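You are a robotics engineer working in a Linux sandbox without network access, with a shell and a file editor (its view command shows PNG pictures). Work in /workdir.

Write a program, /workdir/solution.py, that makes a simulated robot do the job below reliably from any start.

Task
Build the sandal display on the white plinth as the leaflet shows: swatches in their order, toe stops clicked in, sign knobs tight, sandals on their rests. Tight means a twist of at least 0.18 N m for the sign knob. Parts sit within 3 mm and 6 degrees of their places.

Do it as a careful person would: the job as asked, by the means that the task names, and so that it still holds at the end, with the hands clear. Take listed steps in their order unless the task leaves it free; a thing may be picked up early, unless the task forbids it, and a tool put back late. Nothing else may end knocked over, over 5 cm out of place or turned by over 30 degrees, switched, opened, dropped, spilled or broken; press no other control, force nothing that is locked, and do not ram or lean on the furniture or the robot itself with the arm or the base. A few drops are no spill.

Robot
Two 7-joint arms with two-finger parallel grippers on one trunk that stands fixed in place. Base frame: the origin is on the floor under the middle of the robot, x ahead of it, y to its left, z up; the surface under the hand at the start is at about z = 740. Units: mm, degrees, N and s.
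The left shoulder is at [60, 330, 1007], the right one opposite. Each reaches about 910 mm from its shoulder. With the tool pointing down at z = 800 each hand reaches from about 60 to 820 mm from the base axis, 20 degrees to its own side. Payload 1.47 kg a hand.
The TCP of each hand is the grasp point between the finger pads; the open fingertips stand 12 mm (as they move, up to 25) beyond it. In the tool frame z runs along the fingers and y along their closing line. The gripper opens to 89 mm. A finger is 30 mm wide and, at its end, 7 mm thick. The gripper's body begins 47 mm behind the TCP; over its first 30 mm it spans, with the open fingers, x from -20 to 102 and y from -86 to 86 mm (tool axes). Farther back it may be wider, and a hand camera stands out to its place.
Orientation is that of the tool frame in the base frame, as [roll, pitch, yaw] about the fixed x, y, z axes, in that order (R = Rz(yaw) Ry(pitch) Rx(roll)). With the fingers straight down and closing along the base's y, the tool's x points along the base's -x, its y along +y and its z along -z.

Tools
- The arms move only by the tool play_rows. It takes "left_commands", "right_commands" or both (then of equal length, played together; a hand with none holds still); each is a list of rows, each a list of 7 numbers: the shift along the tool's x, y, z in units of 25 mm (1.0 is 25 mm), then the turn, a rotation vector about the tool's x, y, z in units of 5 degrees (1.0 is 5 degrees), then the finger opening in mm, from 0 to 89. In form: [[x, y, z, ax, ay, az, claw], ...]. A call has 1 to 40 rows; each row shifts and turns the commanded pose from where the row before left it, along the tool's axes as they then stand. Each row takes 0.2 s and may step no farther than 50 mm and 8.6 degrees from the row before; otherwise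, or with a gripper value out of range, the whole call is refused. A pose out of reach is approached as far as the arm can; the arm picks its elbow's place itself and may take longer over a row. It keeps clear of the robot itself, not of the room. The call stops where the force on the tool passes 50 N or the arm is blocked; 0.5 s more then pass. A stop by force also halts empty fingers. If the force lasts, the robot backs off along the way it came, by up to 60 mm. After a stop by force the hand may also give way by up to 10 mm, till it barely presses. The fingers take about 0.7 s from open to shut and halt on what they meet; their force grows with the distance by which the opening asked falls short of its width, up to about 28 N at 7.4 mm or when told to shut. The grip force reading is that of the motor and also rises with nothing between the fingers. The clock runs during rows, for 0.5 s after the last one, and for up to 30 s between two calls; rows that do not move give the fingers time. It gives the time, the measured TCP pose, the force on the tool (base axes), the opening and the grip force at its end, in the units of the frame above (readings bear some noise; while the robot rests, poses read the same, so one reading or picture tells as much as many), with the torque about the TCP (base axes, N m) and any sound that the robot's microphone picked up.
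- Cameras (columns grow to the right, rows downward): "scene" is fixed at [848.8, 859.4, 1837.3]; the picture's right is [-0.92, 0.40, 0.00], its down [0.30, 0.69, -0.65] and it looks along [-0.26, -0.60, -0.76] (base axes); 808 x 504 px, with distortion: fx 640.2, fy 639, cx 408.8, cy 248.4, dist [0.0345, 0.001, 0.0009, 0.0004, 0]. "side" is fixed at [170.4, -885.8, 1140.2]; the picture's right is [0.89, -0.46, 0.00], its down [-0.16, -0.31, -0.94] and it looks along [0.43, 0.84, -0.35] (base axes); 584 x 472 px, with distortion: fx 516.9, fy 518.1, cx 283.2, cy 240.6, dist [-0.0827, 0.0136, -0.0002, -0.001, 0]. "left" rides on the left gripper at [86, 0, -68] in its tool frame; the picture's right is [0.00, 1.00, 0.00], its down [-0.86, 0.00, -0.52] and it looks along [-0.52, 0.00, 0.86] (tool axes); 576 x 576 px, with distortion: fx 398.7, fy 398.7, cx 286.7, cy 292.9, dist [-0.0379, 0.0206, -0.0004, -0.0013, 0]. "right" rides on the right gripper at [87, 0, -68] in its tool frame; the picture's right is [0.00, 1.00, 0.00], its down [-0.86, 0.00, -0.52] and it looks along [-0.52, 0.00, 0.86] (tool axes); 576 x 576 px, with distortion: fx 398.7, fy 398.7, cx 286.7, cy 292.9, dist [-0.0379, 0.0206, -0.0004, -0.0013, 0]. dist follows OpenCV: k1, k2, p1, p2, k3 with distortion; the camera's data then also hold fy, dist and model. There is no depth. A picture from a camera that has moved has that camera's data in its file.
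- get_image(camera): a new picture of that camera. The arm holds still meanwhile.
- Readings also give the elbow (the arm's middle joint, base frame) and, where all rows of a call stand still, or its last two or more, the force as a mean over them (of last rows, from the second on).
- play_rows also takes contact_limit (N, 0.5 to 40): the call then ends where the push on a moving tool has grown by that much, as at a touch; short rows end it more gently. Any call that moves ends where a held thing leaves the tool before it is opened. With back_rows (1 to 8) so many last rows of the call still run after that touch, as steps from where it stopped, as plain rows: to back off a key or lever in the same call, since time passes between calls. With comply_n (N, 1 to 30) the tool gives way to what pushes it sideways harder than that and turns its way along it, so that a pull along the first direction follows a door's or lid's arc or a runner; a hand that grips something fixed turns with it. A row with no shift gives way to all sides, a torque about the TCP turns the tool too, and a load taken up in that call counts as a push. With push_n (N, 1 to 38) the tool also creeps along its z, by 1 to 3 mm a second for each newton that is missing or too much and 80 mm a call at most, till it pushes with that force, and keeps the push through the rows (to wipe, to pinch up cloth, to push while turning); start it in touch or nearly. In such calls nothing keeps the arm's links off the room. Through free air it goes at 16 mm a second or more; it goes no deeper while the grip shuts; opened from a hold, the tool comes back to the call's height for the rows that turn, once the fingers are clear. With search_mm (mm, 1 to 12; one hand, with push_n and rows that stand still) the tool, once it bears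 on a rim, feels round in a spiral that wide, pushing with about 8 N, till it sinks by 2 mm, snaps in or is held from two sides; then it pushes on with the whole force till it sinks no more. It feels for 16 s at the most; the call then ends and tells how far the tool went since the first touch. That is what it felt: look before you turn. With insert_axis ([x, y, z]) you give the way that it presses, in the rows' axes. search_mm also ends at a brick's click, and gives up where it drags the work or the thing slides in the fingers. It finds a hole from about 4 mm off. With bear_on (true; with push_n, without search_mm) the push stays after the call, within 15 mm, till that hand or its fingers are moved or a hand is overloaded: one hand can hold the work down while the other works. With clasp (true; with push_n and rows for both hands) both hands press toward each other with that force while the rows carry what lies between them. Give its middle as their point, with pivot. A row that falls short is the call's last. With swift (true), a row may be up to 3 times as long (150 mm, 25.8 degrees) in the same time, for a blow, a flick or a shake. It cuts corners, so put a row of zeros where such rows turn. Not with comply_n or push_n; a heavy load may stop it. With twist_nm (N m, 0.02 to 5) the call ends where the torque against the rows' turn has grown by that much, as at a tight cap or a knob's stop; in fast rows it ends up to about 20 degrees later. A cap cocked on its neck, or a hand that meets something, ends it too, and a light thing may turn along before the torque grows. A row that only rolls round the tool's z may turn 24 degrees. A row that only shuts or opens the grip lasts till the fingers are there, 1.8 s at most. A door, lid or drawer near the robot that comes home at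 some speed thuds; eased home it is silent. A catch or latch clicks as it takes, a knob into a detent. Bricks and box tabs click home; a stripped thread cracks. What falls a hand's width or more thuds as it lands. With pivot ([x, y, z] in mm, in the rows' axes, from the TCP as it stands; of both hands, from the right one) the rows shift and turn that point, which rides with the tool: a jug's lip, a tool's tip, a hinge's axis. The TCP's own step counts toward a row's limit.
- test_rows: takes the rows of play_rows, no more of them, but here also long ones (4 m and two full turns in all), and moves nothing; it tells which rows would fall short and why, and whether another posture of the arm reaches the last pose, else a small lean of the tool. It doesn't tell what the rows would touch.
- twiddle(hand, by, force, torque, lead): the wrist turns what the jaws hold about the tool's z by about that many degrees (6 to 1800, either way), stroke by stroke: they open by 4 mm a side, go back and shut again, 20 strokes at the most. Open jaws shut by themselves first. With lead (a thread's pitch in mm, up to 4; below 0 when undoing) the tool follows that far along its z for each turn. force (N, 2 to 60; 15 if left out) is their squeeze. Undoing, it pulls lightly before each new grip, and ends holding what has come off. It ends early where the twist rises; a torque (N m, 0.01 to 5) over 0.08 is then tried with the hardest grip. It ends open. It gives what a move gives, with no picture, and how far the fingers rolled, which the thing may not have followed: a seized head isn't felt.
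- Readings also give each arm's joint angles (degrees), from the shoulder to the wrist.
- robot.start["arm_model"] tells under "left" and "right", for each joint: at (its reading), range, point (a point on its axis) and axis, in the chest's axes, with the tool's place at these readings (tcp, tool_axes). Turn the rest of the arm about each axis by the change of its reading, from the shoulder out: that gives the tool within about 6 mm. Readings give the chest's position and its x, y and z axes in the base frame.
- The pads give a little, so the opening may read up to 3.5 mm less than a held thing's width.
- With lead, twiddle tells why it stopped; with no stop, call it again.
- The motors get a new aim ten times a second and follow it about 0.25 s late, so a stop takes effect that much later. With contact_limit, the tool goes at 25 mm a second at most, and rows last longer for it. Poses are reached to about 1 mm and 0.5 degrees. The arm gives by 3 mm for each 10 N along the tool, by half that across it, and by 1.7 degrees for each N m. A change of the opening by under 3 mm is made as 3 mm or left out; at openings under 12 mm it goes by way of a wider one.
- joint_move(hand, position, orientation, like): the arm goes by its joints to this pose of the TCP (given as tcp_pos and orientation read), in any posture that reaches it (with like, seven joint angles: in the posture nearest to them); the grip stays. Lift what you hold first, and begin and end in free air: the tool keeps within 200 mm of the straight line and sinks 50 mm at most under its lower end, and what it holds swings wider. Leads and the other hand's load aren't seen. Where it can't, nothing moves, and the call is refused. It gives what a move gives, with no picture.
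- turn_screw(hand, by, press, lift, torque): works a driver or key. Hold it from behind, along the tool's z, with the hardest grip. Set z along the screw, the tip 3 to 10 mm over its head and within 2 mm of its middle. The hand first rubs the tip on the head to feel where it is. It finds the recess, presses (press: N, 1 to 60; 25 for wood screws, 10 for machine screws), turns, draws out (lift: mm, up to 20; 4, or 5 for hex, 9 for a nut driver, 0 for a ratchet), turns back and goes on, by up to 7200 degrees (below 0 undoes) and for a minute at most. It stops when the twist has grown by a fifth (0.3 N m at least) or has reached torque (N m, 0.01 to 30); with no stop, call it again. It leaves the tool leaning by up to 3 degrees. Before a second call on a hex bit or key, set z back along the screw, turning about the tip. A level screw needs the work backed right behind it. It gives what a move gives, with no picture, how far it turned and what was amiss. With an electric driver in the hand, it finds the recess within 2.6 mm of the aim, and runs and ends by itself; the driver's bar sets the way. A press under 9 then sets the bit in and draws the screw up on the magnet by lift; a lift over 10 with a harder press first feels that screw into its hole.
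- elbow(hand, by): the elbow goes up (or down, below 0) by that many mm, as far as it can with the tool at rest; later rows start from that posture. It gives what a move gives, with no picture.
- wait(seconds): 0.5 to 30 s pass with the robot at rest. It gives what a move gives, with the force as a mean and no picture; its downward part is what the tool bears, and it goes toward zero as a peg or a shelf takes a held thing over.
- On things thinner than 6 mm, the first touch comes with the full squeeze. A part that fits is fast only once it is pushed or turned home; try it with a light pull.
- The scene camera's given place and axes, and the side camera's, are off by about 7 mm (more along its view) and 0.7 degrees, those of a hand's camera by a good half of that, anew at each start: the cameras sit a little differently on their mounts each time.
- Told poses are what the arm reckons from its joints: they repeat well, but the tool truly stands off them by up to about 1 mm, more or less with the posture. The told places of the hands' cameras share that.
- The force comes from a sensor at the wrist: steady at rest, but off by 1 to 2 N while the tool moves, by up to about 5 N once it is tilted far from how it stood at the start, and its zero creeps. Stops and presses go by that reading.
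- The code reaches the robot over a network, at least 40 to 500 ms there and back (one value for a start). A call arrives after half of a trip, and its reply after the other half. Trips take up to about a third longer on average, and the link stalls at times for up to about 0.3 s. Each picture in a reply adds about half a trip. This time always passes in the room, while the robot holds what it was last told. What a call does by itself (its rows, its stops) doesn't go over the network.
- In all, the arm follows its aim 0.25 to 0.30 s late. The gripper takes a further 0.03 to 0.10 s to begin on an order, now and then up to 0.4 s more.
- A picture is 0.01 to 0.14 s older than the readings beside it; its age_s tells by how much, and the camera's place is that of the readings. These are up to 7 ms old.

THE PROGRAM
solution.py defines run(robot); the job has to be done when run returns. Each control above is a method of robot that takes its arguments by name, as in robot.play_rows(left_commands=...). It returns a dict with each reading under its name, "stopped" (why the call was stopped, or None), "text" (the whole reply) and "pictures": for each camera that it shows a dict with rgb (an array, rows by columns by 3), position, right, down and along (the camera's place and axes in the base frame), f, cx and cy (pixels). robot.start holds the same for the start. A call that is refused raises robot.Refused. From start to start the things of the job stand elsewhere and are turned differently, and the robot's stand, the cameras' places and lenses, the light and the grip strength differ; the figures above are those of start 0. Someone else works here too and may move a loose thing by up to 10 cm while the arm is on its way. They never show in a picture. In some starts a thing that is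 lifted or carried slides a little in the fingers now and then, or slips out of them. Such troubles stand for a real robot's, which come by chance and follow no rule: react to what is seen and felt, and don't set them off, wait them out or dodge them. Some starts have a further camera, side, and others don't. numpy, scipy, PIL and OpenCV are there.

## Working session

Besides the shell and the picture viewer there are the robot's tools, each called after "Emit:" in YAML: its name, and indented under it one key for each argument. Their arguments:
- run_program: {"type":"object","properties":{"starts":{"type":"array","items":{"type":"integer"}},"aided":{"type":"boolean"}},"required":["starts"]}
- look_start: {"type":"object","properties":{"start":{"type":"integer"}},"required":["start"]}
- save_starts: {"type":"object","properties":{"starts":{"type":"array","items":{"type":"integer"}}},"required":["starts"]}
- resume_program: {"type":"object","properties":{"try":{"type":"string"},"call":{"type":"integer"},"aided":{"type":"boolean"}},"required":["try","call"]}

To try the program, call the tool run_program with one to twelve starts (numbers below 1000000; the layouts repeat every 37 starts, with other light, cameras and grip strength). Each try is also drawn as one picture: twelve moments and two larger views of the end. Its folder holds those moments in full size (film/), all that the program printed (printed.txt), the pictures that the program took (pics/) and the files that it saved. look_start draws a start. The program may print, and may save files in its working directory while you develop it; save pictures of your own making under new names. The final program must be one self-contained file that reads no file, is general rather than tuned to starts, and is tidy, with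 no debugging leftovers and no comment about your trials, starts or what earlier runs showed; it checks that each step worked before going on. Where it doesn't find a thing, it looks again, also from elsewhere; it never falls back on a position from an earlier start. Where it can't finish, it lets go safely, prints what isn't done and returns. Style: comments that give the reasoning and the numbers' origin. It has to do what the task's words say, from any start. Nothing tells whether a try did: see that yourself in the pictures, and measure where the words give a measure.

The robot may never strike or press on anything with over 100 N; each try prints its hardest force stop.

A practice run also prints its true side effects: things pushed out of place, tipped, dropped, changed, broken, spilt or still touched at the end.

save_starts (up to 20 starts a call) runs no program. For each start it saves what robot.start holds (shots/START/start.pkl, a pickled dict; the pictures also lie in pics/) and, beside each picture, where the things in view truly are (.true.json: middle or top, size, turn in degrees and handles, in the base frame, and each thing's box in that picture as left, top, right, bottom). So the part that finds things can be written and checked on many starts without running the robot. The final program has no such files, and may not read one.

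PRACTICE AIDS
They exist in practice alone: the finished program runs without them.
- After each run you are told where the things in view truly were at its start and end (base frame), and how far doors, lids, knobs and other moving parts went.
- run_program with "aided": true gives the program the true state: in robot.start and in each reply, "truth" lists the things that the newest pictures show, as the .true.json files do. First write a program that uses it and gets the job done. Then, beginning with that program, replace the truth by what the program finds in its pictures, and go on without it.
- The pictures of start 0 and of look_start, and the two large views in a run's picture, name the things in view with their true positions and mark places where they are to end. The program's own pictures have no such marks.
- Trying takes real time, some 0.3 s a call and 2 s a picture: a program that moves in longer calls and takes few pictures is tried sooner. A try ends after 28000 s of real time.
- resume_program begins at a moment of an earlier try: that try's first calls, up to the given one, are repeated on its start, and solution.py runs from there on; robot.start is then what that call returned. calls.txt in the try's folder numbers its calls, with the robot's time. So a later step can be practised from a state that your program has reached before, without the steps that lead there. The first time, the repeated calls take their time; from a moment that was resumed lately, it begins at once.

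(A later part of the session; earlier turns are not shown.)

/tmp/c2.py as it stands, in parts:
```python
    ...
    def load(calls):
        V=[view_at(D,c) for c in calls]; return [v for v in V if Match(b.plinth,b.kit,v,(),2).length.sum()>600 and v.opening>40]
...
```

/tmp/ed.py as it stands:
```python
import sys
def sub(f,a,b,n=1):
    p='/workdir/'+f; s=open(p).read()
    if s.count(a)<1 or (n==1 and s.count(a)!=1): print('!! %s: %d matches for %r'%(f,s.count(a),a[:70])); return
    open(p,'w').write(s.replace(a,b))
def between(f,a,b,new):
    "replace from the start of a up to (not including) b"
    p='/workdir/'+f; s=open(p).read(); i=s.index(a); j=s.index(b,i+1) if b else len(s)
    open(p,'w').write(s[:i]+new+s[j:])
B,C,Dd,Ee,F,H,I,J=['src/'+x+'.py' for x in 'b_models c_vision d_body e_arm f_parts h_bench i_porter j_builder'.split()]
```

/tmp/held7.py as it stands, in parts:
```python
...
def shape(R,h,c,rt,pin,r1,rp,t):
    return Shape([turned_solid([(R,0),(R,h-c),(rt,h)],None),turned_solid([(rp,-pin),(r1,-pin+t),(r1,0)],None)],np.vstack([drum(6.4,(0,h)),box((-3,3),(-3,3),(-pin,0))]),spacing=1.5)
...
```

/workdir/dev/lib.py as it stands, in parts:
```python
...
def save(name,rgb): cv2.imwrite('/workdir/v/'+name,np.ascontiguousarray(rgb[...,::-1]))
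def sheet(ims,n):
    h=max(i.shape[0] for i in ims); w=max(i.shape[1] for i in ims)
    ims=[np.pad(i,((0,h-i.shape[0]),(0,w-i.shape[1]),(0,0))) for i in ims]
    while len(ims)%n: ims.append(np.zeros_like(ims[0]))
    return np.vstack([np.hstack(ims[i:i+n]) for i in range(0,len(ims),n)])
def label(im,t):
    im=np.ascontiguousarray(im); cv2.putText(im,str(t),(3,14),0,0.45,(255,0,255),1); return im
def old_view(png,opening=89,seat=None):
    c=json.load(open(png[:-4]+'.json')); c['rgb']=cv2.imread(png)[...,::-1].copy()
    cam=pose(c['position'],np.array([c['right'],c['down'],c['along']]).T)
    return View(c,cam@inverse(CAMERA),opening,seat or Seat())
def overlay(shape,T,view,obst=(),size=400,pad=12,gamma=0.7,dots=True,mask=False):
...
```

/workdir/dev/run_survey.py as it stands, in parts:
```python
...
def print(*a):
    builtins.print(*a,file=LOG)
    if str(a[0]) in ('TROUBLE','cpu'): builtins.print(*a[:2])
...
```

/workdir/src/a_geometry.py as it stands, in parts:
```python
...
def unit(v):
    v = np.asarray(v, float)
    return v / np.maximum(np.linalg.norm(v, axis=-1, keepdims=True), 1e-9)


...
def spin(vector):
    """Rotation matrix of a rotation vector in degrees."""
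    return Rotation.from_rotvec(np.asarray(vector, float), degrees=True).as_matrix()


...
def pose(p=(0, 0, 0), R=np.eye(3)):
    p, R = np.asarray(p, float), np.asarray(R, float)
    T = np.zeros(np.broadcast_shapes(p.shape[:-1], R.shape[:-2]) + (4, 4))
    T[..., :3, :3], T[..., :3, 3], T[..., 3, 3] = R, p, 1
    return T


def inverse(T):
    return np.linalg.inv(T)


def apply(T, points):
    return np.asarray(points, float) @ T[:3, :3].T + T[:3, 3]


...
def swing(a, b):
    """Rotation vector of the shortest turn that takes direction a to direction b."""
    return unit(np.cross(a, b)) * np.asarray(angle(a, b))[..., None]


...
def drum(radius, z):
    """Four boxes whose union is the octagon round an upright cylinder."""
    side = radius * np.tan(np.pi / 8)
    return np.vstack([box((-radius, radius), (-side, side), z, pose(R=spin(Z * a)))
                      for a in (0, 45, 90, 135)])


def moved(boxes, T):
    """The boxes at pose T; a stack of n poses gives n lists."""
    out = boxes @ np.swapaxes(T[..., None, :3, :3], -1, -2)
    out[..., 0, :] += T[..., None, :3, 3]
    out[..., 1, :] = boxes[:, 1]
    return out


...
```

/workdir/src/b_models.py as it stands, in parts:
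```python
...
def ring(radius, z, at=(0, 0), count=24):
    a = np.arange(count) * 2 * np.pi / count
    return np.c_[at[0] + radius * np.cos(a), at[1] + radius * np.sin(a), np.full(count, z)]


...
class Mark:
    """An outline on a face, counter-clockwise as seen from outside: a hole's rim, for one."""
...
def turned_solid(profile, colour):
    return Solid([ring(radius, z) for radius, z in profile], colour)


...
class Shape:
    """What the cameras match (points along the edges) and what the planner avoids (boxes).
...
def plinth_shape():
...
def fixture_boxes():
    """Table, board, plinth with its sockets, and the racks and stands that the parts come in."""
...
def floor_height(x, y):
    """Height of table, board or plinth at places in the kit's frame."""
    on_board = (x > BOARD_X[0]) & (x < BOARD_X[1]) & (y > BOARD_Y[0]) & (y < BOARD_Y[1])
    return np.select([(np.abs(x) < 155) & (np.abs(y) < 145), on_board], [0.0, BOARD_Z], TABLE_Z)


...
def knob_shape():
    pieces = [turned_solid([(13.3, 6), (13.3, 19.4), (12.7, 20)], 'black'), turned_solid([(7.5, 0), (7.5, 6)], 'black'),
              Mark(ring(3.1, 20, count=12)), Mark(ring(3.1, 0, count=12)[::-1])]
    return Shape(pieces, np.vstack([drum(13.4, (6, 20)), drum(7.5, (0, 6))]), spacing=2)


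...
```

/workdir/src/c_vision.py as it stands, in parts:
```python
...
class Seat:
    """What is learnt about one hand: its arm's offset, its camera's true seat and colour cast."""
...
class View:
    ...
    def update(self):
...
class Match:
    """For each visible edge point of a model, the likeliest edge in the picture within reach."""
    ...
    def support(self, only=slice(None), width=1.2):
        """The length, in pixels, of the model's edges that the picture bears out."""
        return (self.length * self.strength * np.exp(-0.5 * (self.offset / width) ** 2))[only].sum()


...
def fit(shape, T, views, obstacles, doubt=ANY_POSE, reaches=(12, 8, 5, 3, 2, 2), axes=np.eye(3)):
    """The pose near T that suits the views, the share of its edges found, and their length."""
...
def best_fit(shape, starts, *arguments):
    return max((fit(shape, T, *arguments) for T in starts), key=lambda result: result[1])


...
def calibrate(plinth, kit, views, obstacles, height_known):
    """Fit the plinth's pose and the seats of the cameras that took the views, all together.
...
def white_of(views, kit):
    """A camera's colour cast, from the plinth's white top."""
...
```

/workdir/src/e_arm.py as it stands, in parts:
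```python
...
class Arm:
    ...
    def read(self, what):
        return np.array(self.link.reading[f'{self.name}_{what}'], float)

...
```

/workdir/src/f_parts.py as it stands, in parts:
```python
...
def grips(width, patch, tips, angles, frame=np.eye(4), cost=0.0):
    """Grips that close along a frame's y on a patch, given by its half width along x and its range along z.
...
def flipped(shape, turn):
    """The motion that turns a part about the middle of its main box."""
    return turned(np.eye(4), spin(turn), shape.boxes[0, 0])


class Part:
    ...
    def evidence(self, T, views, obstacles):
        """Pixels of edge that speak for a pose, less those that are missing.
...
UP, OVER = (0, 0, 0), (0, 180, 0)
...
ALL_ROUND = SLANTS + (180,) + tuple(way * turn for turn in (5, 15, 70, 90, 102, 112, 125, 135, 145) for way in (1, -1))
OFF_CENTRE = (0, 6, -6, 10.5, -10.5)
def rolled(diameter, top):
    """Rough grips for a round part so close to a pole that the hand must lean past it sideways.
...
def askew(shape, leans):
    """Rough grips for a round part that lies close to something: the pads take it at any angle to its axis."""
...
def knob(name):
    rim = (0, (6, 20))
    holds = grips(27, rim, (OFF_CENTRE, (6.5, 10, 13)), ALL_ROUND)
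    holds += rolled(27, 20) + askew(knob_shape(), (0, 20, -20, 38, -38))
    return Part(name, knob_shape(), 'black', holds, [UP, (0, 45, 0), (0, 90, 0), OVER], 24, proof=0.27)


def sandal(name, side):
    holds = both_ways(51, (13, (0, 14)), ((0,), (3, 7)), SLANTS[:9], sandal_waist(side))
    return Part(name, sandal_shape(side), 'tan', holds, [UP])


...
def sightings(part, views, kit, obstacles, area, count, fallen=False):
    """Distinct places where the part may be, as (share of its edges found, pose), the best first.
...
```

```bash
cd /workdir; cat >> dev/lib.py <<'E'
def final_run(run,kit_xy):
    "views of a run of the final build, with the cameras calibrated anew"
    cache='/tmp/%s.seats'%run
    f=sorted([p for p in glob.glob('/workdir/runs/%s/pics/*.png'%run) if not os.path.basename(p).startswith('000')],key=lambda p:int(os.path.basename(p).split('_')[0]))
    hand=lambda p:'left' if 'left' in os.path.basename(p) else 'right'
    if not os.path.exists(cache):
        seats={h:Seat() for h in ('left','right')}; kit=pose((*kit_xy,765)); P,Fx=plinth_shape(),fixture_boxes(); V=[old_view(p,89,seats[hand(p)]) for p in f[:22]]
        for h in seats:
            own=[v for v,p in zip(V,f) if hand(p)==h][:5]; seats[h].white=white_of(own,kit); calibrate(P,kit,own,Fx,False)
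        for v in V: v.update()
        for _ in range(3): kit,found=calibrate(P,kit,V,Fx,True)
        print('kit',kit[:3,3],np.round(found,1)); pickle.dump((kit,{h:s.__dict__ for h,s in seats.items()}),open(cache,'wb'))
    kit,s=pickle.load(open(cache,'rb')); seats={h:Seat() for h in s}
    for h in s: seats[h].__dict__.update(s[h])
    by={int(os.path.basename(p).split('_')[0]):p for p in f}
    return kit,lambda n,opening=89:old_view(by[n],opening,seats[hand(by[n])])
E
cat > /tmp/kn.py <<'E'
exec(open('/workdir/dev/lib.py').read())
k=knob('k'); FL=flipped(k.shape,OVER)
cases=[('040_start326',(595,45),(721,724)),('040_start326',(595,45),(745,748)),('040_start336',(495,-5),(726,731)),('040_start336',(495,-5),(745,749)),('040_start336',(495,-5),(690,693))]
ims=[]
for run,xy,ns in cases:
    kit,get=final_run(run,xy); V=[get(n) for n in ns]
    # where the lines of sight meet
    A=sum(np.eye(3)-np.outer(v.camera[:3,2],v.camera[:3,2]) for v in V); b=sum((np.eye(3)-np.outer(v.camera[:3,2],v.camera[:3,2]))@v.eye for v in V); p=np.linalg.solve(A,b)
    x,y,z=apply(inverse(kit),p); things=moved(fixture_boxes(),kit); area=((x-58,x+58),(y-58,y+58))
    S=sightings(k,V,kit,things,area,2)
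    print(run,ns,'at',np.round([x,y,z]))
    for s,T in S[:1]:
        for nm,P in (('best',T),('flip',T@FL)):
            P2,s2,L=fit(k.shape,P,V,things,(8,8,3,6,6,8)); low=apply(inverse(kit)@P2,k.shape.vertices); over=(low[:,2]-floor_height(low[:,0],low[:,1])).min()
            print('   ',nm,'share %.2f refit %.2f'%(s,s2),'axis',P2[:3,2],'over %.1f'%over,'evidence %.0f'%k.evidence(P,V,things))
            ims+=[label(overlay(k.shape,P2,v,(),200,10,0.5),'%s %.2f'%(nm,s2)) for v in V]
    ims+=[overlay(k.shape,T,v,(),200,10,0.5,False) for v in V]
save('s.png',sheet(ims,6))
E
python /tmp/kn.py
```

```text
kit [595.03  45.42 764.67] [0.8 0.9 0.8 0.8 0.9 0.8 0.7 0.5 0.7 0.6 0.5 0.8 0.7 0.8 0.8 0.8 0.8 0.8 0.6 0.8 0.5 0.5]
040_start326 (721, 724) at [-95. 460. -10.]
    best share 0.39 refit 0.39 axis [ 0.34 -0.39  0.85] over -0.8 evidence -14
    flip share 0.39 refit 0.31 axis [-0.42  0.36 -0.83] over 0.9 evidence -100
040_start326 (745, 748) at [ 59. 301.  -2.]
    best share 0.33 refit 0.33 axis [ 0.71 -0.7   0.13] over 1.7 evidence -5
    flip share 0.33 refit 0.30 axis [-0.8   0.59  0.08] over 1.4 evidence -43
kit [494.25  -4.92 764.67] [0.8 0.9 0.8 0.7 0.8 0.7 0.7 0.5 0.8 0.6 0.6 0.8 0.7 0.7 0.7 0.8 0.8 0.8 0.5 0.8 0.4 0.5]
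040_start336 (726, 731) at [137. 167. -11.]
    best share 0.50 refit 0.52 axis [0.04 0.03 1.  ] over -5.5 evidence 63
    flip share 0.50 refit 0.38 axis [-0. -0. -1.] over 0.2 evidence 10
040_start336 (745, 749) at [133. 162.  -9.]
    best share 0.54 refit 0.51 axis [-0.08 -0.18  0.98] over -4.3 evidence 65
    flip share 0.54 refit 0.37 axis [ 0.01  0.09 -1.  ] over -0.1 evidence 10
040_start336 (690, 693) at [-109.  421.   -6.]
    best share 0.61 refit 0.60 axis [ 0.03 -0.01  1.  ] over -1.7 evidence 108
    flip share 0.61 refit 0.36 axis [ 0.01 -0.01 -1.  ] over 4.1 evidence -17
```

View /workdir/v/s.png

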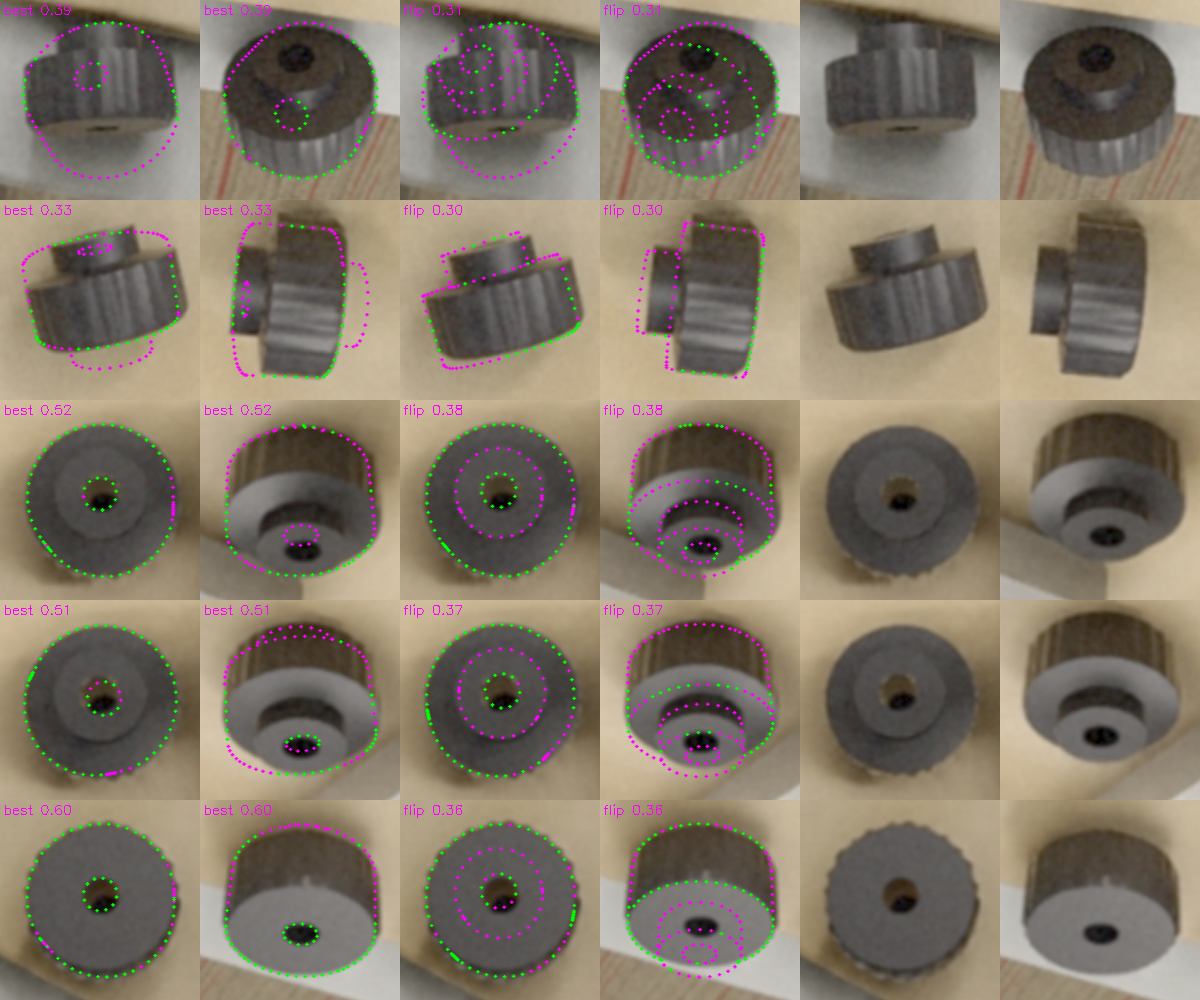

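```bash
cd /workdir; sed -n 1,135p src/b_models.py; grep -n "def swatch_shape" -A8 src/b_models.py
```

```text
# ----------------------------------------------------------------------------------------------
# Models of the kit. All sizes are the parts' own, measured in close-up pictures and by touch.
# A part's frame has its origin in the middle of its foot and z up, as it sits in the display.
# ----------------------------------------------------------------------------------------------


def ring(radius, z, at=(0, 0), count=24):
    a = np.arange(count) * 2 * np.pi / count
    return np.c_[at[0] + radius * np.cos(a), at[1] + radius * np.sin(a), np.full(count, z)]


def oblong(x, y, z, at=(0, 0)):
    """The corners, counter-clockwise, of a level rectangle with the half sizes x and y."""
    return np.array([[at[0] + i * x, at[1] + j * y, z] for i, j in ((1, -1), (1, 1), (-1, 1), (-1, -1))])


def hull_planes(points):
    return np.unique(ConvexHull(points).equations.round(4), axis=0)


class Solid:
    """A body stretched over a stack of outlines, as edges with the faces to either side."""

    def __init__(self, outlines, colour=None):
        v = np.array(outlines, float)
        after = np.roll(v, -1, axis=1)
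        side = unit(np.cross(after[1:] - v[:-1], v[1:] - after[:-1]))
        caps = [np.tile(unit(np.cross(v[k], after[k]).sum(0)) * sign, (1, v.shape[1], 1))
                for k, sign in ((0, -1), (-1, 1))]
        faces = np.vstack([caps[0], side, caps[1]])
        groups = ((v, v[:-1]), (after, v[1:]), (faces[:-1], side), (faces[1:], np.roll(side, 1, axis=1)))
        self.start, self.end, self.face_a, self.face_b = (np.vstack(g).reshape(-1, 3) for g in groups)
        self.sharp = angle(self.face_a, self.face_b) > 50
        self.colour, self.hole = colour, False
        self.planes = hull_planes(v.reshape(-1, 3))            # what lies behind these is hidden


class Band(Solid):
    """A strap: an arch between two outlines. It is open, so its rims count as outlines on its face."""

    def __init__(self, first, second, colour):
        super().__init__([first, second], colour)
        count = len(first)
        near, far = slice(0, count), slice(count, 2 * count)
        self.face_a[near], self.face_b[far] = self.face_b[near], self.face_a[far]
        self.start[far], self.end[far] = self.end[far].copy(), self.start[far].copy()
        for name in ('start', 'end', 'face_a', 'face_b', 'sharp'):
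            setattr(self, name, np.delete(getattr(self, name), [count - 1, 2 * count - 1], axis=0))


class Mark:
    """An outline on a face, counter-clockwise as seen from outside: a hole's rim, for one."""

    def __init__(self, outline, colour=None):
        self.start = np.array(outline, float)
        self.end = np.roll(self.start, -1, axis=0)
        self.face_a = self.face_b = np.tile(unit(np.cross(self.start, self.end).sum(0)), (len(self.start), 1))
        self.sharp = np.ones(len(self.start), bool)
        self.colour, self.hole, self.planes = colour, colour is None, None


def turned_solid(profile, colour):
    return Solid([ring(radius, z) for radius, z in profile], colour)


def block(x, y, z, colour=None, at=(0, 0)):
    return Solid([oblong(x, y, z[0], at), oblong(x, y, z[1], at)], colour)


class Shape:
    """What the cameras match (points along the edges) and what the planner avoids (boxes).

    Parts that come in pairs share one shape, which tells that either may stand in for the other."""

    def __init__(self, pieces, boxes, spacing=2.5):
        self.pieces, self.boxes = pieces, boxes
        rows = []
        for index, piece in enumerate(pieces):
            for a, b, *faces, sharp in zip(piece.start, piece.end, piece.face_a, piece.face_b, piece.sharp):
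                count = max(1, round(np.linalg.norm(b - a) / spacing))
                rows += [[*(a + (b - a) * (k + 0.5) / count), *((b - a) / count), *faces[0], *faces[1],
                          sharp, piece.hole, index] for k in range(count)]
        rows = np.array(rows)
        self.points, self.steps, self.face_a, self.face_b = np.split(rows[:, :12], 4, axis=1)
        self.sharp, self.hole, self.piece = rows[:, 12] > 0, rows[:, 13] > 0, rows[:, 14].astype(int)
        self.mark = self.sharp & (self.face_a == self.face_b).all(1)
        self.vertices = np.vstack([piece.start for piece in pieces])
        self.middle = (self.vertices.min(0) + self.vertices.max(0)) / 2
        self.size = np.ptp(self.vertices, axis=0)


# The kit's frame lies in the middle of the plinth's top, x away from the robot, y to its left.
BOARD_Z, TABLE_Z = -16.0, -25.0
BOARD_X, BOARD_Y = (-169.0, 189.0), (-439.0, 439.0)
WELLS = [(59.0 - 46 * k, 122.4) for k in range(5)]            # from far to near
RECESS = (-132.0, -114.3)
POST_Y, POLE_X, POLE_Y = 50.0, 138.5, 118.0
RACK_Y, PEG_Y = 410.0, 325.0
SEAT_DEPTH = 8.0                                              # of the wells and the recess
TABLE_TOP = box((-197, 560), (-900, 472), (-55, TABLE_Z))


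def plinth_shape():
    pieces = [block(155, 145, (BOARD_Z, 0), 'white'), Mark(oblong(12.4, 25.4, 0, RECESS))]
    pieces += [Mark(ring(13.4, 0, well)) for well in WELLS]
    for side in (1, -1):
        pieces += [Mark(oblong(8.3, 8.3, 22.5, (0, side * POST_Y))),
                   Mark(oblong(6.3, 6.3, 27, (POLE_X, side * POLE_Y)))]
    return Shape(pieces, box((-155, 155), (-145, 145), (-40, 0)), spacing=4)


FLOORS = 3                                                    # the first fixtures: table, board and plinth


def fixture_boxes():
    """Table, board, plinth with its sockets, and the racks and stands that the parts come in."""
    boxes = [box((-600, 900), (-1200, 1200), (-100, TABLE_Z)), box(BOARD_X, BOARD_Y, (-40, BOARD_Z)),
             box((-155, 155), (-145, 145), (-40, 0)),
             box((143.5, 151), (240, 369), (-40, -2)), box((166, 173.5), (240, 369), (-40, -2)),
             box((-157, -133), (378, 436), (-40, -2))]
    for side in (1, -1):
        for x, y, half, top in ((0, POST_Y, 12, 22.5), (POLE_X, POLE_Y, 10, 27),
                                (-9.5, PEG_Y, 14, -4), (-9.5, PEG_Y, 4.5, 12)):
            boxes.append(box((x - half, x + half), (side * y - half, side * y + half), (-40, top)))
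        boxes.append(box((-59, 99), (side * RACK_Y - 16, side * RACK_Y + 16), (-40, 6)))
    return np.vstack(boxes)


def floor_height(x, y):
    """Height of table, board or plinth at places in the kit's frame."""
    on_board = (x > BOARD_X[0]) & (x < BOARD_X[1]) & (y > BOARD_Y[0]) & (y < BOARD_Y[1])
    return np.select([(np.abs(x) < 155) & (np.abs(y) < 145), on_board], [0.0, BOARD_Z], TABLE_Z)


def swatch_shape(colour):
135:def swatch_shape(colour):
136-    """A drum with a chamfered foot and a domed top."""
137-    profile = [(11.5, 0), (12.85, 1.3), (12.85, 19.5), (11.7, 22.2), (8.85, 23.2), (3.2, 23.9)]
138-    return Shape([turned_solid(profile, colour)], drum(13, (0, 24)), spacing=1.5)
139-
140-
141-def holder_shape():
142-    return Shape([block(11.8, 24.8, (0, 26), 'black'), Mark(oblong(1.3, 22.5, 26))],
143-                 box((-12, 12), (-25, 25), (0, 26)))
```

```bash
cd /workdir; cat > /tmp/kd.py <<'E'
exec(open('/workdir/dev/lib.py').read())
def shape(R,r,h,H,c=0.6,col=None,hubcol=None):
    pieces=[turned_solid([(R,h),(R,H-c),(R-c,H)] if c else [(R,h),(R,H)],col),turned_solid([(r,0),(r,h)],hubcol),Mark(ring(3.1,H,count=12)),Mark(ring(3.1,0,count=12)[::-1])]
    return Shape(pieces,np.vstack([drum(R,(h,H)),drum(r,(0,h))]),spacing=2)
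cases=[('040_start326',(595,45),(721,724,728),(0,-1,0.1)),('040_start326',(595,45),(742,745,748,752),(-.75,.65,0)),('040_start336',(495,-5),(726,731,735),(0,0,-1)),('040_start336',(495,-5),(745,749,754),(0,0,-1)),('040_start336',(495,-5),(690,693,697),(0,0,1)),('040_start326',(595,45),(772,777,782),(0,0,-1))]
data=[]
S0=shape(13.3,7,6,18)
for run,xy,ns,ax in cases:
    kit,get=final_run(run,xy); V=[get(n,43 if n in(728,742,752,735,754,697,782) else 89) for n in ns]; W=[v for v in V if v.opening==89]
    A=sum(np.eye(3)-np.outer(v.camera[:3,2],v.camera[:3,2]) for v in W); b=sum((np.eye(3)-np.outer(v.camera[:3,2],v.camera[:3,2]))@v.eye for v in W); p=np.linalg.solve(A,b)
    rng=np.random.default_rng(0); starts=[]
    for _ in range(150):
        a=unit(np.array(ax)*rng.choice([1,-1] if ns[0]==721 else [1])+rng.normal(0,.25 if abs(ax[2])<.5 else .05,3)); starts.append(pose(p+rng.normal(0,5,3),spin(swing(Z,a)))@pose(-S0.middle))
    T,s,L=best_fit(S0,starts,V,(),(20,20,20,20,20,20),(10,7,5,3,2,2)); data.append((V,T,kit))
    low=apply(inverse(kit)@T,S0.vertices); print(ns,round(s,2),T[:3,2],'over %.1f'%(low[:,2]-floor_height(low[:,0],low[:,1])).min(),apply(inverse(kit),T[:3,3]))
def score(*a):
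    S=shape(*a); tot=0
    for V,T,_ in data:
        for v in V:
            P=fit(S,T,[v],(),(2,2,2,3,3,3),(4,3,2,2))[0]; m=Match(S,P,v,(),2); tot+=m.support(width=0.7)/m.length.sum()
    return round(tot/sum(len(d[0]) for d in data),3)
base=[13.3,7,6,18,0.6]
for i,vals in ((3,(17,17.5,18,18.5,19,20)),(2,(5,5.5,6,6.5,7)),(1,(6.5,6.75,7,7.25,7.5)),(0,(13,13.15,13.3,13.5,13.7)),(4,(0,0.3,0.6,1))):
    r=[(score(*(base[:i]+[v]+base[i+1:])),v) for v in vals]; print(i,r); base[i]=max(r)[1]
print(base); S=shape(*base)
save('s.png',sheet([overlay(S,fit(S,T,[v],(),(2,2,2,3,3,3),(4,3,2,2))[0],v,(),200,10,0.5) for V,T,_ in data for v in V],7))
pickle.dump([(c[:3],d[1]) for c,d in zip(cases,data)],open('/tmp/knobcases.pkl','wb'))
E
python /tmp/kd.py
```

```text
(721, 724, 728) 0.62 [-0.25  0.96 -0.08] over 1.4 [-87.71 444.43  -8.94]
(742, 745, 748, 752) 0.63 [-0.78  0.63 -0.  ] over 1.1 [ 71.4  285.42  -1.55]
(726, 731, 735) 0.61 [-0.  -0.1 -1. ] over 0.0 [135.38 172.54   3.18]
(745, 749, 754) 0.56 [-0.05 -0.08 -1.  ] over -0.0 [136.11 172.27   3.08]
(690, 693, 697) 0.7 [ 0.09 -0.01  1.  ] over -0.4 [-101.19  422.17  -15.81]
(772, 777, 782) 0.55 [ 0.03 -0.09 -1.  ] over 191.3 [138.35 119.81 210.47]
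3 [(np.float64(0.538), 17), (np.float64(0.567), 17.5), (np.float64(0.567), 18), (np.float64(0.564), 18.5), (np.float64(0.559), 19), (np.float64(0.495), 20)]
2 [(np.float64(0.539), 5), (np.float64(0.564), 5.5), (np.float64(0.567), 6), (np.float64(0.551), 6.5), (np.float64(0.507), 7)]
1 [(np.float64(0.527), 6.5), (np.float64(0.546), 6.75), (np.float64(0.567), 7), (np.float64(0.587), 7.25), (np.float64(0.597), 7.5)]
0 [(np.float64(0.517), 13), (np.float64(0.554), 13.15), (np.float64(0.597), 13.3), (np.float64(0.64), 13.5), (np.float64(0.671), 13.7)]
4 [(np.float64(0.641), 0), (np.float64(0.659), 0.3), (np.float64(0.671), 0.6), (np.float64(0.684), 1)]
[13.7, 7.5, 6, 18, 1]
```

View /workdir/v/s.png

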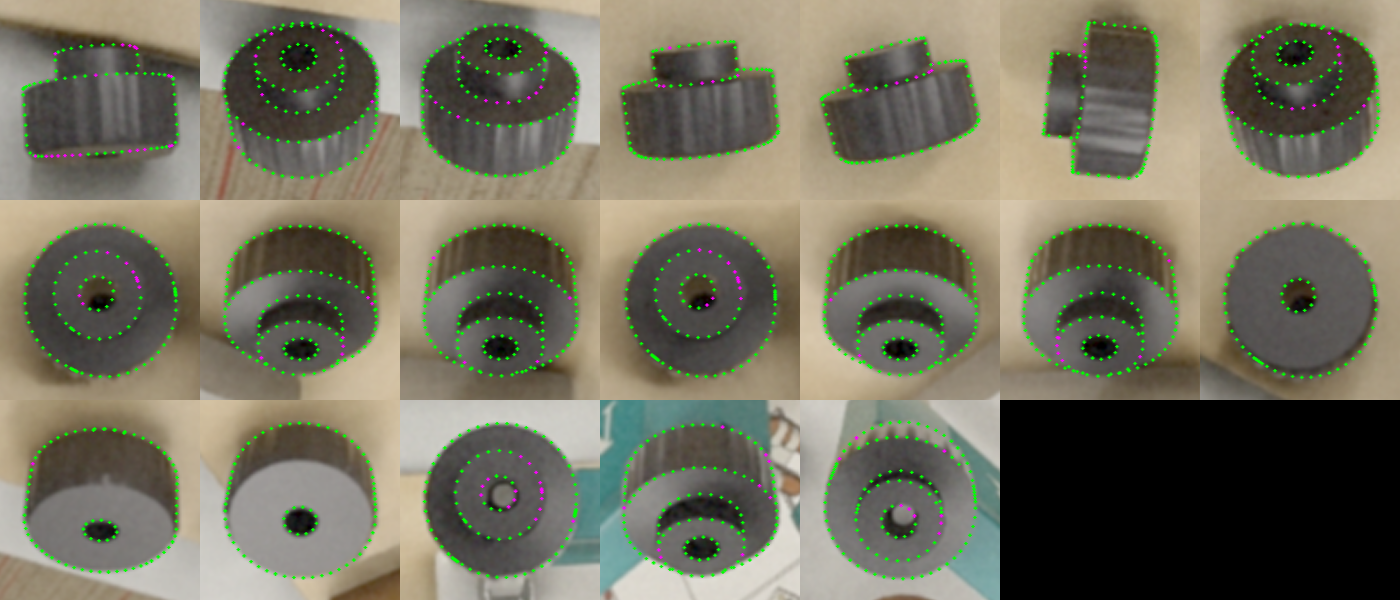

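```bash
cd /workdir; cat > /tmp/kd2.py <<'E'
exec(open('/workdir/dev/lib.py').read())
def shape(R,r,h,H,c=0.6,hole=3.1,col=None,hubcol=None):
    pieces=[turned_solid([(R,h),(R,H-c),(R-c,H)] if c else [(R,h),(R,H)],col),turned_solid([(r,0),(r,h)],hubcol),Mark(ring(hole,H,count=12)),Mark(ring(hole,0,count=12)[::-1])]
    return Shape(pieces,np.vstack([drum(R,(h,H)),drum(r,(0,h))]),spacing=2)
data=[]
for (run,xy,ns),T in pickle.load(open('/tmp/knobcases.pkl','rb')):
    kit,get=final_run(run,xy); data.append(([get(n,43 if n in(728,742,752,735,754,697,782) else 89) for n in ns],T))
def score(*a):
    S=shape(*a); tot=0
    for V,T in data:
        for v in V:
            P=fit(S,T,[v],(),(2,2,2,3,3,3),(4,3,2,2))[0]; m=Match(S,P,v,(),2); tot+=m.support(width=0.7)/m.length.sum()
    return round(float(tot/sum(len(d[0]) for d in data)),3)
if __name__=='__main__':
  for c in (0,1):
    base=[13.7,7.5,6,18,c,3.1]
    for i,vals in ((0,(13.5,13.7,13.85,14,14.2)),(1,(7.25,7.5,7.75,8)),(3,(17.5,17.75,18,18.25,18.5)),(2,(5.5,5.75,6,6.25)),(5,(2.9,3.1,3.3)),(0,(13.5,13.7,13.85,14))):
        r=[(score(*(base[:i]+[v]+base[i+1:])),v) for v in vals]; print(i,r); base[i]=max(r)[1]
    print(base)
E
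python /tmp/kd2.py; cat dev/fallen.py
```

```text
0 [(0.617, 13.5), (0.641, 13.7), (0.65, 13.85), (0.649, 14), (0.634, 14.2)]
1 [(0.625, 7.25), (0.65, 7.5), (0.665, 7.75), (0.658, 8)]
3 [(0.695, 17.5), (0.68, 17.75), (0.665, 18), (0.648, 18.25), (0.635, 18.5)]
2 [(0.67, 5.5), (0.684, 5.75), (0.695, 6), (0.699, 6.25)]
5 [(0.685, 2.9), (0.699, 3.1), (0.706, 3.3)]
0 [(0.639, 13.5), (0.683, 13.7), (0.706, 13.85), (0.714, 14)]
[14, 7.75, 6.25, 17.5, 0, 3.3]
0 [(0.646, 13.5), (0.684, 13.7), (0.697, 13.85), (0.699, 14), (0.685, 14.2)]
1 [(0.674, 7.25), (0.699, 7.5), (0.722, 7.75), (0.725, 8)]
3 [(0.729, 17.5), (0.73, 17.75), (0.725, 18), (0.716, 18.25), (0.703, 18.5)]
2 [(0.708, 5.5), (0.721, 5.75), (0.73, 6), (0.729, 6.25)]
5 [(0.712, 2.9), (0.73, 3.1), (0.741, 3.3)]
0 [(0.639, 13.5), (0.692, 13.7), (0.723, 13.85), (0.741, 14)]
[14, 8, 6, 17.75, 1, 3.3]
"mock: a part lies somewhere at random when its step comes"
NOMAIN=1
exec(open('/workdir/dev/mock.py').read())
seed=int(sys.argv[1]); kinds=sys.argv[2].split(','); count=int(sys.argv[3])
def prepare(n,upto):
    f=Fake(n); b=Builder(f); f.setup(b); layout(n,f,b)
    b.knobs[1].pose=b.kit@pose((-120,330,-16)); b.knobs[-1].pose=b.kit@pose((-120,-330,-16))
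    keepb=b.bring
    def bring(part,place): part.pose=place.goals()[0]@place.settles; part.sure=True
    b.bring=bring; b.click=lambda *a:setattr(b.link,'snaps',b.link.snaps+1); b.square=lambda *a:None; b.tighten=lambda p:None
    for words,work in b.steps()[1:upto]: work()
    b.bring=keepb; del b.click,b.square,b.tighten
    for a in b.arms: b.park(a)
    return f,b
STEP=dict(post=(8,9),rest=(10,11),stop=(12,13),pole=(14,15),sign=(16,16),knob=(17,18),holder=(6,6),swatch=(3,5))
if VERB:
    _plan=Porter.plan
    def plan(s,part,place,limit=np.inf):
        t=s.taking(part,part.pose@part.alike(),part.grips); g=s.giving(part,place,part.grips)[0]
        ang=np.array([round(angle(x.tool[:3,2],-Z)) for x in part.grips])
        for a,b_,arm in zip(t,g,s.arms):
            A=np.isfinite(a.cost).any(0); B=np.isfinite(b_.cost).any(0)
            print('  diag',type(place).__name__,len(place.poses),arm.name,'take',sorted(set(ang[A].tolist())),'give',sorted(set(ang[B].tolist())),'both',(A&B).sum(),'onward',np.isfinite(place.onward).mean().round(2))
        return _plan(s,part,place,limit)
    Porter.plan=plan
    Porter.recover=lambda s:1/0
for k in ([count] if VERB else range(count)):
  for kind in kinds:
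    dice=np.random.default_rng([seed,k,len(kind),ord(kind[1])]); n=int(dice.integers(37)); s=int(dice.integers(2)); side=(1,-1)[s]; step=STEP[kind][s]
    f,b=prepare(n,step)
    part=dict(post=b.posts[side],rest=b.rests[side],stop=b.stops[side],pole=b.poles[side],sign=b.sign,knob=b.knobs[side],holder=b.holder,swatch=b.swatches[b.order[step-1]] if kind=='swatch' else 0)[kind]
    src=apply(inverse(b.kit),part.middle()); part.pose=None
    dst=dict(post=(0,50*side),rest=(0,50*side),stop=(-127,50*side),pole=(138,118*side),sign=(138,0),knob=(138,118*side),holder=RECESS,swatch=WELLS[2])[kind]
    for _ in range(3000):
        lies=part.lies if kind!='sign' else part.lies[1:]
        if kind=='rest': lies=[part.lies[i] for i in (0,2,3,4)]
        if kind in('knob','swatch'): lies=[l for l in lies if abs(l[2,2])>.99 or abs(l[2,2])<.01]
        lie=lies[dice.integers(len(lies))]; t=dice.random(); xy=src[:2]*(1-t)+np.array(dst)*t+dice.normal(0,40,2)
        T=pose((*xy,0),spin(Z*dice.uniform(0,360))@lie@spin(Z*(dice.uniform(0,360) if part.turns==24 else 0)))@pose(-part.shape.middle)
        v=apply(T,corners(part.shape.boxes).reshape(-1,3)); fl=floor_height(v[:,0],v[:,1])
        if (np.ptp(fl)>0 and kind!='sign') or v[:,0].min()<-197 or v[:,1].max()>472: continue
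        fl=[fl.max()]
        T=b.kit@shifted(T,Z*(fl[0]-v[:,2].min()+0.05))
        if clearance(np.array([moved(part.shape.boxes,shifted(T,Z*u)) for u in (0,15,30,50)]),b.surroundings()).min()>0: break
    part.pose=levelled(T,part); part.sure=True
    picks=[]; pk=b.pick; t0=time.time(); where=apply(inverse(b.kit),part.middle()).round()
    def pick(e): picks.append(e.arm.name[0].upper()+('air' if e.place.in_air else 'stop' if isinstance(e.place,Stopover) else '')); pk(e)
    b.pick=pick; info=(k,kind,side,'layout',n,b.kit[:2,3],where,'tilt',round(part.tilt()),'dir',round(np.degrees(np.arctan2(*part.pose[1::-1,2]))))
    try: b.steps()[step][1](); res='ok'
    except Trouble as e: res='FAILED %s'%e
    except Exception: res='CRASH '+traceback.format_exc()[-(60 if VERB else 600):]
    print(*info,picks,res,'cpu %.0f'%(time.time()-t0),flush=True)
```

```bash
cd /workdir; python - <<'E'
exec(open('/tmp/ed.py').read())
between(B,"def knob_shape():","# The left sandal's insole",'''def knob_shape():
    """A knurled drum on a hub. It mirrors the board and has black on black edges, so no colour is asked for."""
    pieces = [turned_solid([(14, 6), (14, 17), (13.4, 17.8)], None), turned_solid([(7.9, 0), (7.9, 6)], None),
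              Mark(ring(3.3, 17.8, count=12)), Mark(ring(3.3, 0, count=12)[::-1])]
    return Shape(pieces, np.vstack([drum(13.6, (6, 18)), drum(8, (0, 6))]), spacing=2)


''')
between(F,"def knob(name):","def sandal(",'''def knob(name):
    holds = grips(27.5, (0, (6, 18)), (OFF_CENTRE, (5, 8, 11, 13)), ALL_ROUND)
    holds += rolled(27.5, 18) + askew(knob_shape(), (0, 20, -20, 38, -38))
    return Part(name, knob_shape(), 'black', holds, [UP, (0, 45, 0), (0, 90, 0), OVER], 24, [OVER])


''')
E
grep -n "def drum" -A8 src/*.py; grep -n "27\b\|37" src/j_builder.py; grep -n "self.stands\|\.stands" src/*.py; grep -n "lru_cache\|functools.cache" -A1 src/*.py; grep -n "def holds" -A8 src/e_arm.py; grep -n "def fingertip" -A12 src/d_body.py
```

```text
src/a_geometry.py:81:def drum(radius, z):
src/a_geometry.py-82-    """Four boxes whose union is the octagon round an upright cylinder."""
src/a_geometry.py-83-    side = radius * np.tan(np.pi / 8)
src/a_geometry.py-84-    return np.vstack([box((-radius, radius), (-side, side), z, pose(R=spin(Z * a)))
src/a_geometry.py-85-                      for a in (0, 45, 90, 135)])
src/a_geometry.py-86-
src/a_geometry.py-87-
src/a_geometry.py-88-def moved(boxes, T):
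src/a_geometry.py-89-    """The boxes at pose T; a stack of n poses gives n lists."""
229:        self.bring(self.poles[side], self.on_plinth(self.poles[side], POLE_X, side * POLE_Y, 0, 27, wobbly=True))
266:            tools = pose(foot + Z * (4.5 + 15 * np.sin(np.radians(lean))) - fingertip(27) * axes[..., 2], axes)
268:            free = arm.room(shifted(tools, Z * -THREAD), hand_boxes(27, 37), obstacles)[0] > 1.8
273:                way = self.way_to(self.use(arm), backed(tools[run[0]], APPROACH), 37.0)
276:                    arm.follow(way, 37.0)
313:            if not -4 < arm.width() - 27 < 2:
326:            arm.grip(37)
329:        arm.grip(37)
src/f_parts.py:62:        self.stands = shape.size.max() < 60 and shape.size.min() > 19      # by itself, on a flat top
src/h_bench.py:368:            part.lose(part.middle(), [part.pose] * bool(part.tilt() < 10 and not part.stands))
src/i_porter.py:268:                yield place, np.inf if regripped or not part.stands else 28
src/i_porter.py:269:            if part.stands:
src/b_models.py:155:@functools.cache
src/b_models.py-156-def pole_shape():
--
src/b_models.py:173:@functools.cache
src/b_models.py-174-def rest_shape():
--
src/b_models.py:194:@functools.cache
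src/b_models.py-195-def stop_shape():
--
src/b_models.py:210:@functools.cache
src/b_models.py-211-def knob_shape():
107:    def holds(self):
108-        """The opening reads up to 3.5 mm less than the width of a held thing."""
109-        return max(self.span - 4.0, 0.6) < self.width() < self.span + 2.0
110-
111-    def bearing(self, p):
112-        return np.degrees(np.arctan2(p[..., 1] - self.shoulder[1], p[..., 0] - self.shoulder[0]))
113-
114-    def stance(self):
115-        """The last joint tells which way round the hand has come to its heading."""
16:def fingertip(opening):
17-    """How far the fingertips stand beyond the TCP; they swing outward as the fingers shut."""
18-    return np.interp(opening, (0, 12, 26, 40, 60, 89), (24.5, 25.4, 25.3, 24.4, 21.2, 12.5))
19-
20-
21-def finger_boxes(opening, other=None):
22-    """Per finger: the thin end of the pad, its thick part, and two boxes round the links.
23-
24-    With another opening, the boxes cover the fingers' whole way between the two."""
25-    narrow, wide = sorted((opening, opening if other is None else other))
26-    tip, inner, gap = max(fingertip(narrow), fingertip(wide)), narrow / 2, wide / 2
27-    knuckle = np.interp(wide, (0, 26, 55, 89), (52, 62, 73, 84)) + 2
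28-    parts = (((-15, 15), (inner, gap + 7), (tip - 13, tip)), ((-15, 15), (inner, gap + 13.5), (tip - 46, tip - 13)),
```

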